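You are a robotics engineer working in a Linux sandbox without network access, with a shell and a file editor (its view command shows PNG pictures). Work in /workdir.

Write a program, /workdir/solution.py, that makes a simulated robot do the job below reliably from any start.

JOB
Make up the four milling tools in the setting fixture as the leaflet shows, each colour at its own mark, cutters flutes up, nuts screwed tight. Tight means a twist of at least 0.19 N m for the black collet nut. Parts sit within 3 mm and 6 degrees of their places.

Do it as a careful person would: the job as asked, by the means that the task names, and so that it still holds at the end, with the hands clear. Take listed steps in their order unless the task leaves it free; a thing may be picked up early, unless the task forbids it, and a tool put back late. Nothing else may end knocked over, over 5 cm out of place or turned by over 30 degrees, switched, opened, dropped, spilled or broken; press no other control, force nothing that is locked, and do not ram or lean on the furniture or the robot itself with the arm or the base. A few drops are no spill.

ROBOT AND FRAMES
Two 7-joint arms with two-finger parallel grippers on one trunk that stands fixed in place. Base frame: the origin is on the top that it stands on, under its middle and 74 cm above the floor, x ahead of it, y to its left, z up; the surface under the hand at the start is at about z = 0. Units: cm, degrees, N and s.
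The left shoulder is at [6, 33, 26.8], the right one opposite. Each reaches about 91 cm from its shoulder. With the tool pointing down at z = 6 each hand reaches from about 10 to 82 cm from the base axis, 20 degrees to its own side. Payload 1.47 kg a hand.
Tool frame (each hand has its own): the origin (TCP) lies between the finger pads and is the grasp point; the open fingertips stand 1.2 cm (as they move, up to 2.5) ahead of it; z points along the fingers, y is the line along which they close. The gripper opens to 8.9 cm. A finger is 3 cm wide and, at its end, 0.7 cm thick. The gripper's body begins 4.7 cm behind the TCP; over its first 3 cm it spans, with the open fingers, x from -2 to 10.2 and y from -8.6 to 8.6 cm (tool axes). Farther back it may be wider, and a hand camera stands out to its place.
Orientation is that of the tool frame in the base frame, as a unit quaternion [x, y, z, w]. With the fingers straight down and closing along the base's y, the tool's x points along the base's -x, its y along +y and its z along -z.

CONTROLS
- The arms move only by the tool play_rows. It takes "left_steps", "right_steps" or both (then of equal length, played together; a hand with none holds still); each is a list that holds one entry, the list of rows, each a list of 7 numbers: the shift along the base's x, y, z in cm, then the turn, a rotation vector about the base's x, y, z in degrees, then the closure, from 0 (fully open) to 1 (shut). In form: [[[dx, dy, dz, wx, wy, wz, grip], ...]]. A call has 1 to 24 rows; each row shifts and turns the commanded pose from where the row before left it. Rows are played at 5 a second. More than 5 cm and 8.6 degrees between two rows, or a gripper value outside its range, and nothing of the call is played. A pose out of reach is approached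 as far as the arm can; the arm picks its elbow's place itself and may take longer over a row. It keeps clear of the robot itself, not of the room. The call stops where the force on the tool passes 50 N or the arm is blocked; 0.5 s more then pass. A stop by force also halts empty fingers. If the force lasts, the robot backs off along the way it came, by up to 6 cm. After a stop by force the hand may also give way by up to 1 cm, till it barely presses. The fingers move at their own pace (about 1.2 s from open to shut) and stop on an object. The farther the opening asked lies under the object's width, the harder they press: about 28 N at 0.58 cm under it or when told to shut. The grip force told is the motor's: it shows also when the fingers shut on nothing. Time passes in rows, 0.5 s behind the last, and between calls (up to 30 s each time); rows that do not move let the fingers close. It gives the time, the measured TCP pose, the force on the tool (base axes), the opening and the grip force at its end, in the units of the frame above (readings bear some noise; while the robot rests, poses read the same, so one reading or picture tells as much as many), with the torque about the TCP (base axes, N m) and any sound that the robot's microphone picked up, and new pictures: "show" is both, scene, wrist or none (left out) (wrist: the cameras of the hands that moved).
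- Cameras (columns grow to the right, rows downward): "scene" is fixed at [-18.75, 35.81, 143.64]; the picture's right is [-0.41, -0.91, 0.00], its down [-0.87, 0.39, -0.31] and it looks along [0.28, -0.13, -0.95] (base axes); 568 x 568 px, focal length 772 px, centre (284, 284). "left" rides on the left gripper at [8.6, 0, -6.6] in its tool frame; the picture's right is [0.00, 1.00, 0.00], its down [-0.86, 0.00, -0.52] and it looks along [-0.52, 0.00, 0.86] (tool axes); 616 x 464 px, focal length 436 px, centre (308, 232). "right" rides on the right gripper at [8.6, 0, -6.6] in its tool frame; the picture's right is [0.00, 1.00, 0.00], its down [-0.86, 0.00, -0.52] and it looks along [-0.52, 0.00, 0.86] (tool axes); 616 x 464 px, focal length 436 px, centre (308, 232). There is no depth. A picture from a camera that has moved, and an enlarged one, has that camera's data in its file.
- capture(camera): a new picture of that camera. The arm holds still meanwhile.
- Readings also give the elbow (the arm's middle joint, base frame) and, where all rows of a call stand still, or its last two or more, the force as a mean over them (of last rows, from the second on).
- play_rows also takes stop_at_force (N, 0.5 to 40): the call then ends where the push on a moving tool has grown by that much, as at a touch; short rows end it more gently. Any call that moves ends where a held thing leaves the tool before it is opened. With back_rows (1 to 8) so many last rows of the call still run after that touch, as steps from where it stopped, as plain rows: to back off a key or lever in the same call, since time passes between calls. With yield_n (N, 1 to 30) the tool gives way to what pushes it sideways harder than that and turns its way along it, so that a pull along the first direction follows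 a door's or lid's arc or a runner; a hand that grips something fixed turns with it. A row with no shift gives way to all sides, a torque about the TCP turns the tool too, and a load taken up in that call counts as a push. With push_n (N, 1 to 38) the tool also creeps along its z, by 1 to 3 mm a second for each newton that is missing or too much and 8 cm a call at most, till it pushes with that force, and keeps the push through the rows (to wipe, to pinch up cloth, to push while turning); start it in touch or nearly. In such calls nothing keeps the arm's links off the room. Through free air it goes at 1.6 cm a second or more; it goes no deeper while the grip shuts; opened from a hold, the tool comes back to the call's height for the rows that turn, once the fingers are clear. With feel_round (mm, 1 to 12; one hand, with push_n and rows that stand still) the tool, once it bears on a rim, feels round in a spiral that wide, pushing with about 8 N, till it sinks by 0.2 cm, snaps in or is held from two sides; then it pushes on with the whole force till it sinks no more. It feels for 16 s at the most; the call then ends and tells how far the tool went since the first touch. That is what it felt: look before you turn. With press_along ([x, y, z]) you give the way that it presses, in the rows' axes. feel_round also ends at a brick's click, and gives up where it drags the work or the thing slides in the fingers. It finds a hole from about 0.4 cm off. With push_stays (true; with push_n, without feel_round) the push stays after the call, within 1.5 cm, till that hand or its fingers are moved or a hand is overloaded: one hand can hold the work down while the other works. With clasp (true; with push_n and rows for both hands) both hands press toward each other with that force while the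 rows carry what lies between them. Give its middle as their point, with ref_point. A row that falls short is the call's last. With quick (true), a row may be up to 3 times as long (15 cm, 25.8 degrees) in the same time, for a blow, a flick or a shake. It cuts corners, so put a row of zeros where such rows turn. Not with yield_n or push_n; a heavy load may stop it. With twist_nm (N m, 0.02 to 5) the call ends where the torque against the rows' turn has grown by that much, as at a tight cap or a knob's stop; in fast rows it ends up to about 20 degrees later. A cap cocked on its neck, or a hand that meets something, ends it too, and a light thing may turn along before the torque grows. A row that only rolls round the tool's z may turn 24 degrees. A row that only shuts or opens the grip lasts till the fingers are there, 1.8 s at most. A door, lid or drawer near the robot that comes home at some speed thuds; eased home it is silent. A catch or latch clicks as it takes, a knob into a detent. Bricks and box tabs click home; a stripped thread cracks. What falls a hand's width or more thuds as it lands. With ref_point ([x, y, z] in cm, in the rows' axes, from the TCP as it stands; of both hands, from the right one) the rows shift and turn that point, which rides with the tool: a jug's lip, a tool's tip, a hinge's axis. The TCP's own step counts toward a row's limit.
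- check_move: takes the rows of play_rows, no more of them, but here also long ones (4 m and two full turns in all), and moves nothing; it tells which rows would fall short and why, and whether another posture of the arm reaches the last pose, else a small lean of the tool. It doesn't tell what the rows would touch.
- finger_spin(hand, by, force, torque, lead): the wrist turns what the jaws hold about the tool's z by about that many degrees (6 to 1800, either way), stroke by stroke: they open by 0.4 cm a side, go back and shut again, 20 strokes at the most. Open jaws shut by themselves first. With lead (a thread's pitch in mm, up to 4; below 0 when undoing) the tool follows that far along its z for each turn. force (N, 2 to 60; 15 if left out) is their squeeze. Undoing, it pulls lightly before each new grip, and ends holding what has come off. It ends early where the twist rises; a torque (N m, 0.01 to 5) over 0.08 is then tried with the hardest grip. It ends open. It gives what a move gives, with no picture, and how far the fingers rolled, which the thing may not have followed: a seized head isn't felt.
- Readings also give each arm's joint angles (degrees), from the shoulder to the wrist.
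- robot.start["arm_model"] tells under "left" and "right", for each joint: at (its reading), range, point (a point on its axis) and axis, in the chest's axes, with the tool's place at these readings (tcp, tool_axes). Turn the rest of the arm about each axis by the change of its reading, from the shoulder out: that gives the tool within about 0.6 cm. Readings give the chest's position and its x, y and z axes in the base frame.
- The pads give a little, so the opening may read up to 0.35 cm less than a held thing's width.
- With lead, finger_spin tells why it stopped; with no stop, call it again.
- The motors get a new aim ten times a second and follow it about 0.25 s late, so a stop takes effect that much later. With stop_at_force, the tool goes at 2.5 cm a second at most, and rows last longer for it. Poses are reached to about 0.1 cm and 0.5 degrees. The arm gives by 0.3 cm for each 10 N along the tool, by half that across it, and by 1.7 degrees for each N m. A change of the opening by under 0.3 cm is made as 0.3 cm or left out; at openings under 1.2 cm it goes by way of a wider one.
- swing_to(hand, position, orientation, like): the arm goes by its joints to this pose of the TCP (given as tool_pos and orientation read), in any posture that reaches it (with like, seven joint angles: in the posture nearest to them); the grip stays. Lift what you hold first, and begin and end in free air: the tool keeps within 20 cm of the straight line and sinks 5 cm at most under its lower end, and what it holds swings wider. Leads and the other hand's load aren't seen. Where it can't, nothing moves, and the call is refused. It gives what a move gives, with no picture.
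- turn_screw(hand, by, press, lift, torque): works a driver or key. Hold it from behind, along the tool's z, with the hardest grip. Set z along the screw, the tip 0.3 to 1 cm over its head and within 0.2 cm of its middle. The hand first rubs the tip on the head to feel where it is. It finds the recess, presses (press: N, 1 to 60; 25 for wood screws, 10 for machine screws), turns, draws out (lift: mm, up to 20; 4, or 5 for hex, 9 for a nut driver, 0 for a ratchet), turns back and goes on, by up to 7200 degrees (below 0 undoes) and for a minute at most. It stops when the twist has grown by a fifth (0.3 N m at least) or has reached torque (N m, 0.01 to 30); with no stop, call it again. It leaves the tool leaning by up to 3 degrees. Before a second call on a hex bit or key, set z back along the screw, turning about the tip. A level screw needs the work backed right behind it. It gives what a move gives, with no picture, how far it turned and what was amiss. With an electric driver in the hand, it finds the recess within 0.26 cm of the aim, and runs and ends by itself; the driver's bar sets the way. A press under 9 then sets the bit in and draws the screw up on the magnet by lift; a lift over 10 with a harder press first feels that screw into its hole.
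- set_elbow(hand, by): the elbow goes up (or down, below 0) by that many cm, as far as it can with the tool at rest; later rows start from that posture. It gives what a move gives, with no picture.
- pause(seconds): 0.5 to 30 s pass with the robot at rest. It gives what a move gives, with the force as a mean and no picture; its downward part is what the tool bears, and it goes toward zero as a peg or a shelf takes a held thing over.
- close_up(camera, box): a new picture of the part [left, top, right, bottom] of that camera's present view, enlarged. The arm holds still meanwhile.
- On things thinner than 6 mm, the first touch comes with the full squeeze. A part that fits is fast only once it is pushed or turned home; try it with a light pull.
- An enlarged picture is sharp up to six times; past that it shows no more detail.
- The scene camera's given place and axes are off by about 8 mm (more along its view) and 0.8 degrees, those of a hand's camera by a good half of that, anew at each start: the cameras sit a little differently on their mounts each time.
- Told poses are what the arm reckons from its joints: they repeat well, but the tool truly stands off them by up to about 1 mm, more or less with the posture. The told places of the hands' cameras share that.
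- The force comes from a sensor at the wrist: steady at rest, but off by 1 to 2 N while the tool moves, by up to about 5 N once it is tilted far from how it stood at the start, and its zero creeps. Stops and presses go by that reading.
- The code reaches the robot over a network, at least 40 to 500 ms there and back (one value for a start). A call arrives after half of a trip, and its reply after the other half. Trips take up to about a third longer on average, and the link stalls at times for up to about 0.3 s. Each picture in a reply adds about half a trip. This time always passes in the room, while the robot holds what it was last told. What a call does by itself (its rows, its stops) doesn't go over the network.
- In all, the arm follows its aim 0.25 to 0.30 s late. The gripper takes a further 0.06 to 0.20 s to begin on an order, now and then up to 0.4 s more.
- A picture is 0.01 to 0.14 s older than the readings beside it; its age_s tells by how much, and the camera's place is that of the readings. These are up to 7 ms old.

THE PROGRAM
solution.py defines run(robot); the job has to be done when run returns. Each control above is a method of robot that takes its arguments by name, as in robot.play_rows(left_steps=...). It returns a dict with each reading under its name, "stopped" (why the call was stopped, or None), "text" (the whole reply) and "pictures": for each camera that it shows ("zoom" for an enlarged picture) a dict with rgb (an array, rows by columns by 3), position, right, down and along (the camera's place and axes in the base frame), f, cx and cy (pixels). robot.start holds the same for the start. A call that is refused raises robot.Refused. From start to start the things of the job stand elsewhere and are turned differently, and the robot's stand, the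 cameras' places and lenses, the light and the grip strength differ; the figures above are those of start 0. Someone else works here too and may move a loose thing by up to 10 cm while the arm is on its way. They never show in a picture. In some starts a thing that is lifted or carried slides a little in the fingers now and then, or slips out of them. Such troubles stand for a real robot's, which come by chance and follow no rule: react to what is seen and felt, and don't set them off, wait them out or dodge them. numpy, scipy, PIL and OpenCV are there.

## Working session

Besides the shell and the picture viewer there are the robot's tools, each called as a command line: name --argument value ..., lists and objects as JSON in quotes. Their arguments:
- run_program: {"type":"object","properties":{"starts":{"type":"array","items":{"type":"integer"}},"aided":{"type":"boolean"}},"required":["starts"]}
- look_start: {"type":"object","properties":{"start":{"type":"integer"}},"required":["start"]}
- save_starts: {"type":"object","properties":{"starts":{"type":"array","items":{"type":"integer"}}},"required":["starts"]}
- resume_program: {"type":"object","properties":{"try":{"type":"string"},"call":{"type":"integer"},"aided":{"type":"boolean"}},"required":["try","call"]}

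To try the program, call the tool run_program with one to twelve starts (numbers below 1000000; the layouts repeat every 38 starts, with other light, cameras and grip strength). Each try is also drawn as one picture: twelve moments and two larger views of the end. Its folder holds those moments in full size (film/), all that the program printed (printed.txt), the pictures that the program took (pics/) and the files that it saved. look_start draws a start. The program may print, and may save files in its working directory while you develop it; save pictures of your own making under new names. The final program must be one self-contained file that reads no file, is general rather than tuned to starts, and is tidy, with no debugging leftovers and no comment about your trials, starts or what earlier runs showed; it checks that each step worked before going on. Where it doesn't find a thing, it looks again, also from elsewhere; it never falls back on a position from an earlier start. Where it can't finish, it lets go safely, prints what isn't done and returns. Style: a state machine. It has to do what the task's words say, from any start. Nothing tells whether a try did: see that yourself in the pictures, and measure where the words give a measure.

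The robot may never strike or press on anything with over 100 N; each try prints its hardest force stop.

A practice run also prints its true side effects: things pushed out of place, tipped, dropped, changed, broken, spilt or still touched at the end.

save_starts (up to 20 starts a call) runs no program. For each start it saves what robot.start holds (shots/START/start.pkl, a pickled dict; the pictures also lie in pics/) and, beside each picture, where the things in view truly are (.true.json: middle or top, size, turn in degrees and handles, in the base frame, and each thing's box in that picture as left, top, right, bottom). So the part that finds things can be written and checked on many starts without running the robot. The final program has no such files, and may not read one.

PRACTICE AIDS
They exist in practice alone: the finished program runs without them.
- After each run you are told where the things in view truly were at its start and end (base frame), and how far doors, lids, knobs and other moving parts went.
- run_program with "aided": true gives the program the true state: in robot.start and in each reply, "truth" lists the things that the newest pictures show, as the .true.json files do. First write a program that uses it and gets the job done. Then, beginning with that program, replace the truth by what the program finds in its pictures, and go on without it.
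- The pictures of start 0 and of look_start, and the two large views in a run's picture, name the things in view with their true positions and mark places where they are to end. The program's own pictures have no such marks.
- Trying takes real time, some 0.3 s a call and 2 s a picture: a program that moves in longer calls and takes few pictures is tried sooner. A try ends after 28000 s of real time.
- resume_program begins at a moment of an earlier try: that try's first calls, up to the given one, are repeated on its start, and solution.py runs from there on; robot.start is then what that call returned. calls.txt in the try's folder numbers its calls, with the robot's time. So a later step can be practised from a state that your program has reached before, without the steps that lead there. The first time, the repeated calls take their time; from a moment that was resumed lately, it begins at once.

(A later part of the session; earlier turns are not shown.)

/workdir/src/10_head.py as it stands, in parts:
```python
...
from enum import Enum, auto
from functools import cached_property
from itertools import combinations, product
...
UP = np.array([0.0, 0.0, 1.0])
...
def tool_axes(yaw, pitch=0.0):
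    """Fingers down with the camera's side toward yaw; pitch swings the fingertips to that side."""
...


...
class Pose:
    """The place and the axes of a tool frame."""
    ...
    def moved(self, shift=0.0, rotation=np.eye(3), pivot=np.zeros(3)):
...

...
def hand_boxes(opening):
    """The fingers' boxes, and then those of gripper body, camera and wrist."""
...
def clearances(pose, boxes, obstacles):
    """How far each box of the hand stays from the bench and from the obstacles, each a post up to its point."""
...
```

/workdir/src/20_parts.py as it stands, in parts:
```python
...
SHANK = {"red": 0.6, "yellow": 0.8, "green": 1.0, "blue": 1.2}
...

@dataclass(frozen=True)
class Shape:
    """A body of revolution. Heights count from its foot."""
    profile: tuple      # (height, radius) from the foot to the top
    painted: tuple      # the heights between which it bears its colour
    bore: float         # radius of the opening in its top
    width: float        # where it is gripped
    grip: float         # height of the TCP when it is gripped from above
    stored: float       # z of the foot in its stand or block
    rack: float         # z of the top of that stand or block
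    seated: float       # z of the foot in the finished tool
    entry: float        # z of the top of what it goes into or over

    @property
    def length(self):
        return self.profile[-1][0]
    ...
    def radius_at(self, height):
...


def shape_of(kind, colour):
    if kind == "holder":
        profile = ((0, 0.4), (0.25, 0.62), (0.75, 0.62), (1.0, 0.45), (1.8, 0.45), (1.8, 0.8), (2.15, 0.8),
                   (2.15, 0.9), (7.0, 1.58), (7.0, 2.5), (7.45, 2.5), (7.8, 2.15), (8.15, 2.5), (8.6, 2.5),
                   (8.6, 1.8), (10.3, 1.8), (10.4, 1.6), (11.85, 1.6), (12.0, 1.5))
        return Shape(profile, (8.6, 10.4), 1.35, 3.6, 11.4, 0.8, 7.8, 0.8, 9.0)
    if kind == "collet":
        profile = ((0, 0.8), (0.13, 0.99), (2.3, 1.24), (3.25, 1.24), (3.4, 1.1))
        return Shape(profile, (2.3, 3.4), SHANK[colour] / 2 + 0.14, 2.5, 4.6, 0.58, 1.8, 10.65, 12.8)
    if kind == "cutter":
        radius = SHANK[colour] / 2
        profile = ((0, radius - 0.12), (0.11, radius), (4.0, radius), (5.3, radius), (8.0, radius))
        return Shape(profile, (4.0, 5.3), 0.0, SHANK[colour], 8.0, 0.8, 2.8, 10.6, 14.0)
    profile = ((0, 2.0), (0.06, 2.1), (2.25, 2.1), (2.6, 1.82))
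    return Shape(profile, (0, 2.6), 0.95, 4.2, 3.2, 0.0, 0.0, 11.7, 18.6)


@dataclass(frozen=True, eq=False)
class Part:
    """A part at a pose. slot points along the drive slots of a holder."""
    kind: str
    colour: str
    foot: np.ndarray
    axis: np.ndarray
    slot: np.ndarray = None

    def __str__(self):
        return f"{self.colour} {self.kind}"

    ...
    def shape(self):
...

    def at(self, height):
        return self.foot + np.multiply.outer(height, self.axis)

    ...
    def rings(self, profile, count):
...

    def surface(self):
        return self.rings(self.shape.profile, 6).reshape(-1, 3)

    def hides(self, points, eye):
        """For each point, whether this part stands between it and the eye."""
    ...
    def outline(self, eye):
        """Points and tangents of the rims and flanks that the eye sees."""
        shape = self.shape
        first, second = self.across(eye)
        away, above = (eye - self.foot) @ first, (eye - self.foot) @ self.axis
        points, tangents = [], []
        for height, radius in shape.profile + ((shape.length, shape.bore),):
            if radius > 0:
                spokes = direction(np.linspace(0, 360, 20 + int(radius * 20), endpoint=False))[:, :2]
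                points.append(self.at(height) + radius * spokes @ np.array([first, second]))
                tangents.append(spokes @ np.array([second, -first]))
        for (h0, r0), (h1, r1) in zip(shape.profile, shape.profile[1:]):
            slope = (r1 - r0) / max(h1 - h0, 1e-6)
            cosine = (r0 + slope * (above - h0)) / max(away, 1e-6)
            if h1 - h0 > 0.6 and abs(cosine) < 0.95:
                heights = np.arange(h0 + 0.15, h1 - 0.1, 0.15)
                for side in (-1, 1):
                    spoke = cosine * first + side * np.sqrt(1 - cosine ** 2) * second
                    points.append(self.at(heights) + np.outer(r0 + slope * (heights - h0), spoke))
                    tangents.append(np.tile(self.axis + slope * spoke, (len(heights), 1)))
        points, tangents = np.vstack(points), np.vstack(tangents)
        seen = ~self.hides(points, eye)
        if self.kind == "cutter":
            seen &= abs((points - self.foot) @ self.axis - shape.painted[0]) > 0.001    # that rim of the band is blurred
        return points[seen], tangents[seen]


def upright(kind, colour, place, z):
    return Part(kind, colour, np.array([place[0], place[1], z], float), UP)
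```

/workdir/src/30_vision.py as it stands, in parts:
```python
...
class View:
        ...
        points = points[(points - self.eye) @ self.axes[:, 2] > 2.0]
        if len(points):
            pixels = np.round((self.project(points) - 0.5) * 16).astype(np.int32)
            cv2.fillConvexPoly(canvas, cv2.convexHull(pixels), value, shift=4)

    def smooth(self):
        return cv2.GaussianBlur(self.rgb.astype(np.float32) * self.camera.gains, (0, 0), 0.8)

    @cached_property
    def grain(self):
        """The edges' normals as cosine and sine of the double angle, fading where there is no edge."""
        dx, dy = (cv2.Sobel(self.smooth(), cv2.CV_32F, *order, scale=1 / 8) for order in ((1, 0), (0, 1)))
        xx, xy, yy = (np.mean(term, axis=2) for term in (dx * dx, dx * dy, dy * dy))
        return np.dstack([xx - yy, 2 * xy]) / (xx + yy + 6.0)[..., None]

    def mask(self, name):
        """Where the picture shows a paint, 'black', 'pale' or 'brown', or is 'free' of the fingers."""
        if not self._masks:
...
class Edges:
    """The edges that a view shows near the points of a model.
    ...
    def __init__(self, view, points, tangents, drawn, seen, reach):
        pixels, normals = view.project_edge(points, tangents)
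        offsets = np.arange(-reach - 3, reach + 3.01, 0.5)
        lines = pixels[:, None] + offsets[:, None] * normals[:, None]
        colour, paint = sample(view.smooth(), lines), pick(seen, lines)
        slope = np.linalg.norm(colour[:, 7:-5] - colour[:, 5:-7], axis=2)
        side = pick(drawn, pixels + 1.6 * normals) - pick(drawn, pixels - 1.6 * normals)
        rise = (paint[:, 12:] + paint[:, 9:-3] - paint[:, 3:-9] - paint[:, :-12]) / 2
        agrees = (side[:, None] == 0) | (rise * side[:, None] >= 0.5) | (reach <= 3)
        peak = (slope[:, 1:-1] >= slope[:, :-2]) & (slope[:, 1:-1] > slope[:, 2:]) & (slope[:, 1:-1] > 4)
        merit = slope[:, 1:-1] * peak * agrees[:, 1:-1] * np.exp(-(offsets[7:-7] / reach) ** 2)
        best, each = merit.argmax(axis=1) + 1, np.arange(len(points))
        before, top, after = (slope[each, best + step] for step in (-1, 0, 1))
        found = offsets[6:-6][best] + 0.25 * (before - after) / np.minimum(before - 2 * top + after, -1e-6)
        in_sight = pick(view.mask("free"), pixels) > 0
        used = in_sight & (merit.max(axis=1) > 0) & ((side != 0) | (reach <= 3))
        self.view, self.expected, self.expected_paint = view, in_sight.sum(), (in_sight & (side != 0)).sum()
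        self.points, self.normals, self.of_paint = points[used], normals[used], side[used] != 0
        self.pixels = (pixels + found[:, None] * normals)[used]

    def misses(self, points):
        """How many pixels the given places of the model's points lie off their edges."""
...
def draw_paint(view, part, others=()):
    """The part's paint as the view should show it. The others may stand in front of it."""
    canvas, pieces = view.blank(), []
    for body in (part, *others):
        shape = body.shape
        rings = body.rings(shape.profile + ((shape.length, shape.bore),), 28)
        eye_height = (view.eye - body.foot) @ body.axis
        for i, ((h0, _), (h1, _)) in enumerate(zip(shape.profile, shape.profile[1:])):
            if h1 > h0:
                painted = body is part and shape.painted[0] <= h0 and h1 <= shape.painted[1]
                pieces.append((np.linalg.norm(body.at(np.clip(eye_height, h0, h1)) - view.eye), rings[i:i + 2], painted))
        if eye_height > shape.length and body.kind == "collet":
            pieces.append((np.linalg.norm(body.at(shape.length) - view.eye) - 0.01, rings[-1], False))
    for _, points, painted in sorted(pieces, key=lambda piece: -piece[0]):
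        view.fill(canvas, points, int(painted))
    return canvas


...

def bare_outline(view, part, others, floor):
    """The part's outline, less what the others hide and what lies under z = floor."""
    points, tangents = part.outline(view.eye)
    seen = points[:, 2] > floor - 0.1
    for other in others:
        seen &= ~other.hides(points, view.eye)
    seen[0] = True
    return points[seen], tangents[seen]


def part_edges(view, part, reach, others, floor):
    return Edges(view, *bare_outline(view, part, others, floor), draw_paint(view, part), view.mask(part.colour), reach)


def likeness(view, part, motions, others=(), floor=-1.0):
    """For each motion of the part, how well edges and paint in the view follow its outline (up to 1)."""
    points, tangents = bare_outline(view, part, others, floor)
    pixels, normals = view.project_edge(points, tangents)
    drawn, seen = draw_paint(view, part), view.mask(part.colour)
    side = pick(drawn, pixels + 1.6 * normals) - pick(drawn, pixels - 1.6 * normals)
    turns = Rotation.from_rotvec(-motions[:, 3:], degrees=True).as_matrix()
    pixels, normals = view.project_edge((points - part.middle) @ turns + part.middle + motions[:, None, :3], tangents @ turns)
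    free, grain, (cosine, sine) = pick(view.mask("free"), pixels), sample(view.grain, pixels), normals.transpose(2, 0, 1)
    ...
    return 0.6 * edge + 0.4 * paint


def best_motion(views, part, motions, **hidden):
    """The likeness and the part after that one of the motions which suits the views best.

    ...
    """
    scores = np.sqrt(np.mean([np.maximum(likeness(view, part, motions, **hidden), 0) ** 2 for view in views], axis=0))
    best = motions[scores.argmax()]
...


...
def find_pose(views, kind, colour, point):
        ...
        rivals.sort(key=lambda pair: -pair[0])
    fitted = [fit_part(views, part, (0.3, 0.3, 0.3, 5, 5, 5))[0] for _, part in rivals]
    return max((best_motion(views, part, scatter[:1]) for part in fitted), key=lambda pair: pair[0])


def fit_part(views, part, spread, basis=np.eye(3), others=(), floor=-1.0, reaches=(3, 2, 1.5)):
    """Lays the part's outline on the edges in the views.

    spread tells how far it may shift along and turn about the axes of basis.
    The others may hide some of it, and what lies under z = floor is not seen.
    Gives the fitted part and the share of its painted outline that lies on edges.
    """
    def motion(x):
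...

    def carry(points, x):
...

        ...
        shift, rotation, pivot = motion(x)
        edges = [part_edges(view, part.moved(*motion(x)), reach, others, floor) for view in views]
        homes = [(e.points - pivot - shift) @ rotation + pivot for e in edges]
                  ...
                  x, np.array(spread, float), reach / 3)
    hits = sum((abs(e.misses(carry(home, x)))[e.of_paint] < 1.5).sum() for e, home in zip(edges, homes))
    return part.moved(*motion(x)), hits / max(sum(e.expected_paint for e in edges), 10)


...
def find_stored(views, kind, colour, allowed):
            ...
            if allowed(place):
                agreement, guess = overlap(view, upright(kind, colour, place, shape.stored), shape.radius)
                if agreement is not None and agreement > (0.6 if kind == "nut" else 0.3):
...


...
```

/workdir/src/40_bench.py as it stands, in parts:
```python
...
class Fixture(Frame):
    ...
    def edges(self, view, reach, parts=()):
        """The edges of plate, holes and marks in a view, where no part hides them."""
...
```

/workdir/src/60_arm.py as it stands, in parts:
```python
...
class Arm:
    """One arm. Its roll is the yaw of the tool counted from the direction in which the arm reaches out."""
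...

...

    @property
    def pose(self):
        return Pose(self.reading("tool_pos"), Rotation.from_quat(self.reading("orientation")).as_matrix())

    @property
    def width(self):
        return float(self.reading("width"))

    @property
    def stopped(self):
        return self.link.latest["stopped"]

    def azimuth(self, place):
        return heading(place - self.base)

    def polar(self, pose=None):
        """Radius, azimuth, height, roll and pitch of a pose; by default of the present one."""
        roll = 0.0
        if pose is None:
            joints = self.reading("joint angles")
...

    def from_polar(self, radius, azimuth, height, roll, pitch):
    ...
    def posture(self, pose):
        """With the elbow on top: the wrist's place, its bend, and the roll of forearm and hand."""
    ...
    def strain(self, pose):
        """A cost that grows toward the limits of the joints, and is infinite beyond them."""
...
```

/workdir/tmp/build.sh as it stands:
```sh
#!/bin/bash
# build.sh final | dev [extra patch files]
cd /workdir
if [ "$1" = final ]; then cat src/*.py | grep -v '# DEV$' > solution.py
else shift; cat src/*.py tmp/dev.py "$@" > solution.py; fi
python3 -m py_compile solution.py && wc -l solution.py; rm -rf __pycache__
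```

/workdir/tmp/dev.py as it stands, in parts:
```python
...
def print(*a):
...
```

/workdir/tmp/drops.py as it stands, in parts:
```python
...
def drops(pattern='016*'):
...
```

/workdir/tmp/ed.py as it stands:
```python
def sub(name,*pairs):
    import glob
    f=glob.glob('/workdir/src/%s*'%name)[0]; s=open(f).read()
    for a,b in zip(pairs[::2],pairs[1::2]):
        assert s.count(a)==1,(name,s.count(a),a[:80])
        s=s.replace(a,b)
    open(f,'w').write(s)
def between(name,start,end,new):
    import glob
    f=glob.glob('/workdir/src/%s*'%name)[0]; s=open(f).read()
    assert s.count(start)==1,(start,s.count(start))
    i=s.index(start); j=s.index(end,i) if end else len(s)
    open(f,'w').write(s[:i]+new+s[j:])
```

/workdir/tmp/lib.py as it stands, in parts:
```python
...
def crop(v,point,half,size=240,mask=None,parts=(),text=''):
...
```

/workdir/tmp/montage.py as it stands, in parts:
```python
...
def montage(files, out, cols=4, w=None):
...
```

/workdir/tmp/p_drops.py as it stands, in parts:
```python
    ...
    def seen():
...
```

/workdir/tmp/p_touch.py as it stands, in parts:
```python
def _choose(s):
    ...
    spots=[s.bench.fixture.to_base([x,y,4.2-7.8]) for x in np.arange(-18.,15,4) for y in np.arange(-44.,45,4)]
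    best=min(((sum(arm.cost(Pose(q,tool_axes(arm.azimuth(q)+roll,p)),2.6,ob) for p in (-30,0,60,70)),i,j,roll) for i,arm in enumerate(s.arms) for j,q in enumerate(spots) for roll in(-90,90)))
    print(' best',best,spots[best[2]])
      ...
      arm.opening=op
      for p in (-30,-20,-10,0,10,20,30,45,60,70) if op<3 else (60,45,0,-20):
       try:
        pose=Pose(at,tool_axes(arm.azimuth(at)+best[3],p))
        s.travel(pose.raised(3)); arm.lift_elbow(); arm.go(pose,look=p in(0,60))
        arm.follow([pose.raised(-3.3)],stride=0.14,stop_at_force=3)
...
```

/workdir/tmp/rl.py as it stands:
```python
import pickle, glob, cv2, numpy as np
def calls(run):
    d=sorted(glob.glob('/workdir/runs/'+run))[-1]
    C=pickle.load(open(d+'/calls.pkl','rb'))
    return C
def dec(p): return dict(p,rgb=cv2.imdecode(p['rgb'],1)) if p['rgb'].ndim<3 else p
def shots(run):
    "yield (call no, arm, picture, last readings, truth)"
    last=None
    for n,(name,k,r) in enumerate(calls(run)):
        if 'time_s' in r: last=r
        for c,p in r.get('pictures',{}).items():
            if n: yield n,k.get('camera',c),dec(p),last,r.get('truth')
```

```bash
cd /workdir/tmp && cat > k2.py <<'E'
from lib import *
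class L: latest={'chest position':[0,0,26.8]}
a=Arm(L,'left')
for z,p in ((3,45),(3,60),(3,-30),(3,30),(15,-45),(15,-30),(15,60),(15,90)):
    print('z',z,'pitch',p,'clear',clearances(Pose(np.array([0,0,z]),tool_axes(0,p)),hand_boxes(2.6),np.zeros((0,3))).round(1)[[0,6,8,9,10,11,12]])
    for r in (15,25,35,45,55,65,75):
        s=''
        for roll in range(0,181,20):
            pose=a.from_polar(r,0,z,roll,p); w,b,j5,j7=a.posture(pose)
            s+=' %3d/%3d/%3d'%(j5,b,j7) if a.strain(pose)<np.inf else '      -     '
        print(r,s)
E
python3 k2.py
```

```text
z 3 pitch 45 clear [ 0.2  4.9 10.  10.   5.8 10.  10. ]
15       -           -           -           -           -           -           -           -           -           -     
25       -           -           -       75/ 46/156  56/ 52/157      -           -           -           -           -     
35       -           -      109/ 37/151  81/ 44/149  59/ 52/150  43/ 61/153      -           -           -           -     
45       -      142/ 25/153 108/ 34/141  80/ 43/140  59/ 54/142  43/ 65/146  30/ 76/151      -           -           -     
55       -      136/ 20/137 101/ 31/128  74/ 44/130  56/ 58/133  42/ 72/137  31/ 88/143      -           -           -     
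65       -      129/ 16/104  89/ 30/112  66/ 46/118  51/ 64/122      -           -           -           -           -     
75       -      107/ 14/ 65  71/ 31/ 95  56/ 52/102      -           -           -           -           -           -     
z 3 pitch 60 clear [ 0.5  3.6 10.  10.   3.6  6.5  9.2]
15       -           -           -           -           -           -           -           -           -           -     
25       -           -           -           -           -           -           -           -           -           -     
35       -           -           -           -           -           -           -           -           -           -     
45       -           -           -       85/ 59/153  64/ 68/151  47/ 80/151  34/ 92/153      -           -           -     
55       -           -      112/ 48/150  85/ 58/143  64/ 71/141  48/ 87/140  38/106/141      -           -           -     
65       -      140/ 32/152 107/ 43/137  81/ 57/132  62/ 75/129      -           -           -           -           -     
75       -      131/ 24/130  97/ 40/120  74/ 59/116      -           -           -           -           -           -     
z 3 pitch -30 clear [ 0.1  6.1  2.   3.8  7.8 10.  10. ]
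15    0/ 53/  0   7/ 52/  6  15/ 51/ 12  23/ 50/ 19      -           -           -           -           -           -     
25    0/ 56/  0   8/ 55/  7  17/ 53/ 15  27/ 49/ 22  38/ 44/ 30  52/ 38/ 37  70/ 30/ 45      -      152/ 10/ 49      -     
35    0/ 63/  0   8/ 62/  9  17/ 59/ 18  27/ 53/ 27  39/ 46/ 35  53/ 38/ 43  72/ 29/ 51 100/ 19/ 59 147/ 11/ 59      -     
45    0/ 73/  0   8/ 72/ 11  16/ 67/ 22  26/ 60/ 32  36/ 51/ 42  49/ 41/ 50  65/ 30/ 60  91/ 19/ 72 143/ 12/ 92      -     
55    0/ 89/  0   8/ 87/ 13  16/ 80/ 26  24/ 70/ 38  33/ 59/ 49  43/ 46/ 59  55/ 33/ 69  73/ 20/ 85 121/ 11/123      -     
65       -           -           -           -       29/ 71/ 58  37/ 55/ 68  45/ 40/ 80  53/ 25/ 96  67/ 10/131      -     
75       -           -           -           -           -           -       34/ 53/ 94  36/ 35/110  30/ 20/136      -     
z 3 pitch 30 clear [ 0.1  6.1 10.  10.   7.8 10.  10. ]
15       -           -           -           -           -           -           -           -           -           -     
25       -      152/ 10/130      -       70/ 30/134  52/ 38/142  38/ 44/149  27/ 49/157      -           -           -     
35       -      147/ 11/120 100/ 19/120  72/ 29/128  53/ 38/136  39/ 46/144  27/ 53/152      -           -           -     
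45       -      143/ 12/ 87  91/ 19/107  65/ 30/119  49/ 41/129  36/ 51/137  26/ 60/147  16/ 67/157      -           -     
55       -      121/ 11/ 56  73/ 20/ 94  55/ 33/110  43/ 46/120  33/ 59/130  24/ 70/141  16/ 80/153      -           -     
65       -       67/ 10/ 48  53/ 25/ 83  45/ 40/ 99  37/ 55/111  29/ 71/121      -           -           -           -     
75    0/ 13/  0  30/ 20/ 43  36/ 35/ 69  34/ 53/ 85      -           -           -           -           -           -     
z 15 pitch -45 clear [10. 10. 10. 10. 10. 10. 10.]
15    0/ 90/  0   6/ 89/  6  12/ 89/ 13  18/ 88/ 20  24/ 87/ 28  29/ 89/ 37      -           -           -           -     
25    0/ 91/  0   8/ 90/  8  16/ 87/ 17  24/ 83/ 25  33/ 78/ 33  41/ 72/ 43  49/ 66/ 56      -           -           -     
35    0/ 97/  0   9/ 96/ 10  18/ 91/ 20  27/ 84/ 29  37/ 76/ 37  48/ 66/ 46  60/ 53/ 56  75/ 36/ 68 110/ 11/ 84      -     
45    0/109/  0  10/106/ 13  20/ 99/ 24  29/ 89/ 34  39/ 77/ 43  50/ 64/ 50  63/ 49/ 58  81/ 32/ 67 121/ 14/ 79      -     
55       -           -           -       31/ 98/ 42  39/ 82/ 50  50/ 66/ 57  62/ 49/ 64  79/ 31/ 73 117/ 14/ 92      -     
65       -           -           -           -           -       47/ 72/ 66  57/ 52/ 73  70/ 32/ 82 101/ 14/110      -     
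75       -           -           -           -           -           -       50/ 59/ 85  58/ 36/ 95  67/ 15/122      -     
z 15 pitch -30 clear [10. 10. 10. 10. 10. 10. 10.]
15    0/ 83/  0   5/ 83/  9  10/ 83/ 19  16/ 83/ 29  20/ 83/ 40  24/ 86/ 54      -           -           -           -     
25    0/ 79/  0   6/ 78/ 10  13/ 76/ 21  20/ 73/ 32  27/ 68/ 45  32/ 63/ 59  36/ 57/ 78      -           -           -     
35    0/ 81/  0   7/ 80/ 11  15/ 77/ 23  22/ 71/ 35  29/ 64/ 47  36/ 55/ 61  43/ 44/ 77  46/ 31/ 99  42/ 17/139      -     
45    0/ 89/  0   7/ 87/ 13  15/ 82/ 26  22/ 75/ 39  30/ 66/ 51  37/ 55/ 64  44/ 42/ 78  49/ 27/ 98  51/ 13/134      -     
55    0/104/  0   8/101/ 15  15/ 93/ 30  22/ 83/ 43  29/ 71/ 56  35/ 58/ 69  41/ 44/ 83  45/ 29/102  41/ 15/133      -     
65       -           -           -           -       28/ 83/ 64  33/ 66/ 76  36/ 50/ 90  37/ 34/108  29/ 21/136      -     
75       -           -           -           -           -           -       31/ 63/100  29/ 45/118  20/ 31/143      -     
z 15 pitch 60 clear [10. 10. 10. 10. 10. 10. 10.]
15       -           -           -           -       31/ 91/155      -           -           -           -           -     
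25       -           -           -       57/ 76/142  46/ 82/149  36/ 88/154      -           -           -           -     
35       -      129/ 28/136  91/ 51/135  70/ 66/140  55/ 77/144  42/ 87/148  31/ 96/154      -           -           -     
45       -      135/ 30/144  99/ 46/136  76/ 62/136  59/ 76/138  46/ 89/142  35/102/147  24/115/154      -           -     
55       -      134/ 28/141 100/ 43/131  77/ 60/130  60/ 77/131  48/ 94/133  39/114/135      -           -           -     
65       -      129/ 24/129  96/ 41/122  75/ 60/121  60/ 80/121      -           -           -           -           -     
75       -      120/ 20/103  87/ 39/108  69/ 62/108      -           -           -           -           -           -     
z 15 pitch 90 clear [10. 10. 10. 10. 10. 10. 10.]
15       -           -           -           -           -           -           -           -           -           -     
25       -           -           -           -           -           -           -           -           -           -     
35       -           -           -           -           -       49/109/156  38/119/156      -           -           -     
45       -           -           -       86/ 91/156  69/100/150  57/112/146  47/127/143      -           -           -     
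55       -           -           -       93/ 88/148  76/100/141  65/116/133      -           -           -           -     
65       -           -      119/ 73/151  96/ 84/139  81/ 99/128      -           -           -           -           -     
75       -           -      119/ 66/142  97/ 80/126      -           -           -           -           -           -     
```

```bash
cd /workdir/tmp && sed -i 's/for p in (-30,0,60,70))/for p in (-30,0,45,58))/; s/45,60,70) if op<3 else (60,/45,58) if op<3 else (58,/; s/p in(0,60)/p in(0,58)/' p_touch.py && ./build.sh dev tmp/p_touch.py
```

```text
1645 solution.py
```

run_program --starts '[1]' --aided true

```text
start 1: the program ran to its end; ended at 222 s after 116 calls; force stops 0; side effects: none; picture: runs/020_start1/film.png
truly, at the start (base frame, cm): red tool holder middle [40.1, 56.4, 6.8], turned -33.0 degrees; red collet middle [33.3, -21.9, 2.3], turned -101.0 degrees; red milling cutter middle [44.8, -26.5, 4.8], turned -99.0 degrees; yellow tool holder middle [32.5, 51.7, 6.8], turned -98.0 degrees; yellow collet middle [31.3, -32.5, 2.3], turned -101.0 degrees; yellow milling cutter middle [46.6, -15.8, 4.8], turned -99.0 degrees; green tool holder middle [44.9, 48.8, 6.8], turned 12.0 degrees; green collet middle [34.3, -16.6, 2.3], turned -101.0 degrees; green milling cutter middle [45.7, -21.1, 4.8], turned -99.0 degrees; blue tool holder middle [37.2, 44.0, 6.8], turned -48.0 degrees; blue collet middle [32.3, -27.2, 2.3], turned -101.0 degrees; blue milling cutter middle [47.4, -10.5, 4.8], turned -99.0 degrees; black collet nut middle [13.5, 2.8, 1.3], turned 59.0 degrees; black collet nut middle [12.3, -11.0, 1.3], turned 83.0 degrees; black collet nut middle [14.1, -17.7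, 1.3], turned 77.0 degrees; black collet nut middle [20.3, -33.1, 1.3], turned 55.0 degrees
truly, at the end (base frame, cm): red tool holder middle [40.1, 56.4, 6.8], turned -33.0 degrees; red collet middle [33.3, -21.9, 2.3], turned -101.0 degrees; red milling cutter middle [44.8, -26.5, 4.8], turned -99.0 degrees; yellow tool holder middle [32.5, 51.7, 6.8], turned -98.0 degrees; yellow collet middle [31.3, -32.5, 2.3], turned -101.0 degrees; yellow milling cutter middle [46.6, -15.8, 4.8], turned -99.0 degrees; green tool holder middle [44.9, 48.8, 6.8], turned 12.0 degrees; green collet middle [34.3, -16.6, 2.3], turned -101.0 degrees; green milling cutter middle [45.7, -21.1, 4.8], turned -99.0 degrees; blue tool holder middle [37.2, 44.0, 6.8], turned -48.0 degrees; blue collet middle [32.3, -27.2, 2.3], turned -101.0 degrees; blue milling cutter middle [47.4, -10.5, 4.8], turned -99.0 degrees; black collet nut middle [13.5, 2.8, 1.3], turned 59.0 degrees; black collet nut middle [12.3, -11.0, 1.3], turned 83.0 degrees; black collet nut middle [14.1, -17.7, 1.3], turned 77.0 degrees; black collet nut middle [20.3, -33.1, 1.3], turned 55.0 degrees
REAL 160 CPU 7
```

```bash
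cd /workdir && grep -E "TOUCH|best" runs/020_start1/log.txt | cut -c1-200 | head -30
```

```text
 best (np.float64(3.160424802151544), 0, 197, 90) [43.11188955 22.93880953  4.20000848]
 TOUCH 2.6 pitch -29.7 z 2.89 F 0.4 model 2.91 [-51.  21.  53. 142.  21.  34.  58.] [43. 45. 42.]
 TOUCH 2.6 pitch -20.0 z 2.84 F 0.2 model 2.86 [-49.  17.  54. 145.  12.  29.  70.] [35. 36. 53.]
 TOUCH 2.6 pitch -10.2 z 2.70 F 0.9 model 2.72 [-49.  17.  57. 146.  -9.  27.  90.] [28. 22. 69.]
 TOUCH 2.6 pitch -0.2 z 2.51 F 0.3 model 2.50 [-102.  -17.  122.  145.   32.   29.   67.] [25.  0. 90.]
 TOUCH 2.6 pitch 10.0 z 2.71 F 0.3 model 2.72 [-98. -18. 120. 146.  12.  26.  87.] [ 28.  22. 111.]
 TOUCH 2.6 pitch 20.2 z 2.86 F 0.5 model 2.86 [-92. -22. 118. 145.   0.  29. 102.] [ 35.  36. 127.]
 TOUCH 2.6 pitch 30.1 z 2.91 F 0.0 model 2.91 [-96. -22. 125. 142. -20.  34. 122.] [ 44.  45. 138.]
 TOUCH 2.6 pitch 44.8 z 2.78 F 0.3 model 2.83 [-114.  -23.  149.  135.  -40.   50.  143.] [ 58.  51. 150.]
 TOUCH 2.6 pitch 58.1 z 2.53 F 0.5 model 2.59 [-105.  -34.  146.  129.  -38.   58.  147.] [ 70.  54. 156.]
 TOUCH 7.0 pitch 58.1 z 2.23 F 0.6 model 2.27 [-105.  -35.  146.  129.  -38.   58.  147.] [ 70.  54. 157.]
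 TOUCH 7.0 pitch 44.9 z 2.35 F 0.5 model 2.39 [-107.  -26.  142.  135.  -36.   47.  141.] [ 58.  52. 150.]
 TOUCH 7.0 pitch -0.6 z 1.89 F 0.6 model 1.90 [-112.  -15.  131.  146.   28.   27.   69.] [24.  1. 88.]
 TOUCH 7.0 pitch -19.9 z 2.27 F 0.2 model 2.28 [-46.  18.  51. 145.  12.  28.  69.] [34. 37. 52.]
```

```bash
cd /workdir && cp -r src tmp/src_v1 && cd tmp && python3 - <<'E'
from ed import *
sub('10','from functools import cached_property','from functools import cache, cached_property')
between('20','@dataclass(frozen=True)\nclass Shape','    @property\n    def length','''@dataclass(frozen=True)
class Shape:
    """A body of revolution. Heights count from its foot."""
    profile: tuple      # (height, radius) from the foot to the top
    painted: tuple      # the heights between which it bears its colour
    bores: tuple        # radii of the openings in its foot and in its top
    width: float        # where it is gripped
    hold: float         # height at which it is gripped
    stored: float       # z of the foot in its stand or block
    rack: float         # z of the top of that stand or block
    seated: float       # z of the foot when it has been put in; a nut then rests on the thread
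    entry: float        # z of the top of what it goes into or over
    caught: float       # z of the foot under which it is sure to stay in

''')
between('20','def shape_of','    def __str__','''def shape_of(kind, colour):
    if kind == "holder":
        profile = ((0, 0.4), (0.25, 0.62), (0.75, 0.62), (1.0, 0.45), (1.8, 0.45), (1.8, 0.8), (2.15, 0.8),
                   (2.15, 0.9), (7.0, 1.58), (7.0, 2.5), (7.45, 2.5), (7.8, 2.15), (8.15, 2.5), (8.6, 2.5),
                   (8.6, 1.8), (10.3, 1.8), (10.4, 1.6), (11.85, 1.6), (12.0, 1.5))
        return Shape(profile, (8.6, 10.4), (0.0, 1.35), 3.6, 9.5, 0.8, 7.8, 0.8, 9.0, 3.6)
    if kind == "nut":
        profile = ((0, 2.0), (0.06, 2.1), (2.25, 2.1), (2.6, 1.82))
        return Shape(profile, (0, 2.6), (1.65, 0.95), 4.2, 1.3, 0.0, 0.0, 12.15, 18.6, 13.6)
    radius = SHANK[colour] / 2
    if kind == "collet":
        profile = ((0, 0.8), (0.13, 0.95), (2.3, 1.24), (3.25, 1.24), (3.4, 1.1))
        return Shape(profile, (2.3, 3.4), (radius, radius + 0.14), 2.5, 2.7, 0.58, 1.8, 10.65, 12.8, 12.0)
    profile = ((0, radius - 0.12), (0.11, radius), (4.0, radius), (5.3, radius), (8.0, radius))
    return Shape(profile, (4.0, 5.3), (0.0, 0.0), 2 * radius, 6.0, 0.8, 2.8, 10.6, 14.0, 12.6)


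@dataclass(frozen=True, eq=False)
class Part:
    """A part at a pose."""
    kind: str
    colour: str
    foot: np.ndarray
    axis: np.ndarray
    slot: np.ndarray = None     # points along the drive slots of a holder
    floor: float = 0.0          # z of what it stands in or lies on

''')
sub('20','''    def at(self, height):
''','''    @property
    def standing(self):
        return self.tilt < 12

    @property
    def grip(self):
        """The point at which it is gripped and its width there; a fallen holder goes by its flange."""
        if self.kind == "holder" and self.tilt > 30:
            return self.at(7.9), 2 * self.shape.radius
        return self.at(self.shape.hold), self.shape.width

    @cached_property
    def cloud(self):
        """Points all over its surface."""
        heights = np.arange(0.8, self.shape.length - 0.5, 1.2)
        return self.rings([*self.shape.profile, *zip(heights, self.shape.radius_at(heights))], 10).reshape(-1, 3)

    def at(self, height):
''','''    def surface(self):
        return self.rings(self.shape.profile, 6).reshape(-1, 3)

''','','shape.profile + ((shape.length, shape.bore),):','(*shape.profile, *zip((0, shape.length), shape.bores)):',
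'''def upright(kind, colour, place, z):
    return Part(kind, colour, np.array([place[0], place[1], z], float), UP)
''','''def upright(kind, colour, place, z, floor):
    return Part(kind, colour, np.array([place[0], place[1], z], float), UP, floor=floor)


def on_bench(part):
    return part.moved(-part.cloud[:, 2].min() * UP)
''','''    @property
    def tilt(self):''','''    @cached_property
    def tilt(self):''')
sub('30','((shape.length, shape.bore),), 28)','((shape.length, shape.bores[1]),), 28)',
'''def bare_outline(view, part, others, floor):
    """The part's outline, less what the others hide and what lies under z = floor."""''','''def bare_outline(view, part, others):
    """The part's outline, less what the others hide and what lies under its floor."""''',
'points[:, 2] > floor - 0.1','points[:, 2] > part.floor - 0.1',
'''def part_edges(view, part, reach, others, floor):
    return Edges(view, *bare_outline(view, part, others, floor),''','''def part_edges(view, part, reach, others):
    return Edges(view, *bare_outline(view, part, others),''',
'def likeness(view, part, motions, others=(), floor=-1.0):','def likeness(view, part, motions=np.zeros((1, 6)), others=()):',
'''    points, tangents = bare_outline(view, part, others, floor)
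    pixels''','''    points, tangents = bare_outline(view, part, others)
    pixels''',
'def best_motion(views, part, motions, **hidden):','def best_motion(views, part, motions, others=()):',
'motions, **hidden), 0)','motions, others), 0)',
'others=(), floor=-1.0, reaches','others=(), reaches',
'''    spread tells how far it may shift along and turn about the axes of basis.
    The others may hide some of it, and what lies under z = floor is not seen.
    Gives the fitted part and the share of its painted outline that lies on edges.
''','''    spread tells how far it may shift along and turn about the axes of basis. The others may hide some of it.
''',
'reach, others, floor) for view in views]','reach, others) for view in views]',
'''    hits = sum((abs(e.misses(carry(home, x)))[e.of_paint] < 1.5).sum() for e, home in zip(edges, homes))
    return part.moved(*motion(x)), hits / max(sum(e.expected_paint for e in edges), 10)
''','''    return part.moved(*motion(x))
''',
'self.view, self.expected, self.expected_paint = view, in_sight.sum(), (in_sight & (side != 0)).sum()','self.view, self.expected = view, in_sight.sum()',
'self.points, self.normals, self.of_paint = points[used], normals[used], side[used] != 0','self.points, self.normals = points[used], normals[used]',
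'(0.3, 0.3, 0.3, 5, 5, 5))[0] for','(0.3, 0.3, 0.3, 5, 5, 5)) for',
'upright(kind, colour, place, shape.stored), shape.radius','upright(kind, colour, place, shape.stored, shape.rack), shape.radius',
)
E
grep -n "others" ../src/30_vision.py; sed -i 's/t\[.centre.\]\[2\]-shape_of(k,c).length\/2)/t["centre"][2]-shape_of(k,c).length\/2,0.)/' lib.py; grep -n upright lib.py
cat > d2.py <<'E'
from drops import *
ims=[]
for i,d in enumerate(drops()):
    if i in (37,41,43,40):
        for v in (d['close']+d['far'])[:5]: ims.append(crop(v,d['centre'],3.5,220,d['colour'],[],'%d'%i))
montage(ims,'m.jpg',5)
E
python3 d2.py
```

```text
183:def draw_paint(view, part, others=()):
184:    """The part's paint as the view should show it. The others may stand in front of it."""
186:    for body in (part, *others):
201:def overlap(view, part, reach, others=()):
211:    drawn = draw_paint(view, part, others)
236:def bare_outline(view, part, others):
237:    """The part's outline, less what the others hide and what lies under its floor."""
240:    for other in others:
246:def part_edges(view, part, reach, others):
247:    return Edges(view, *bare_outline(view, part, others), draw_paint(view, part), view.mask(part.colour), reach)
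250:def likeness(view, part, motions=np.zeros((1, 6)), others=()):
252:    points, tangents = bare_outline(view, part, others)
266:def best_motion(views, part, motions, others=()):
271:    scores = np.sqrt(np.mean([np.maximum(likeness(view, part, motions, others), 0) ** 2 for view in views], axis=0))
312:def fit_part(views, part, spread, basis=np.eye(3), others=(), reaches=(3, 2, 1.5)):
315:    spread tells how far it may shift along and turn about the axes of basis. The others may hide some of it.
327:        edges = [part_edges(view, part.moved(*motion(x)), reach, others) for view in views]
10:    p=upright(k,c,t['centre'],t["centre"][2]-shape_of(k,c).length/2,0.)
```

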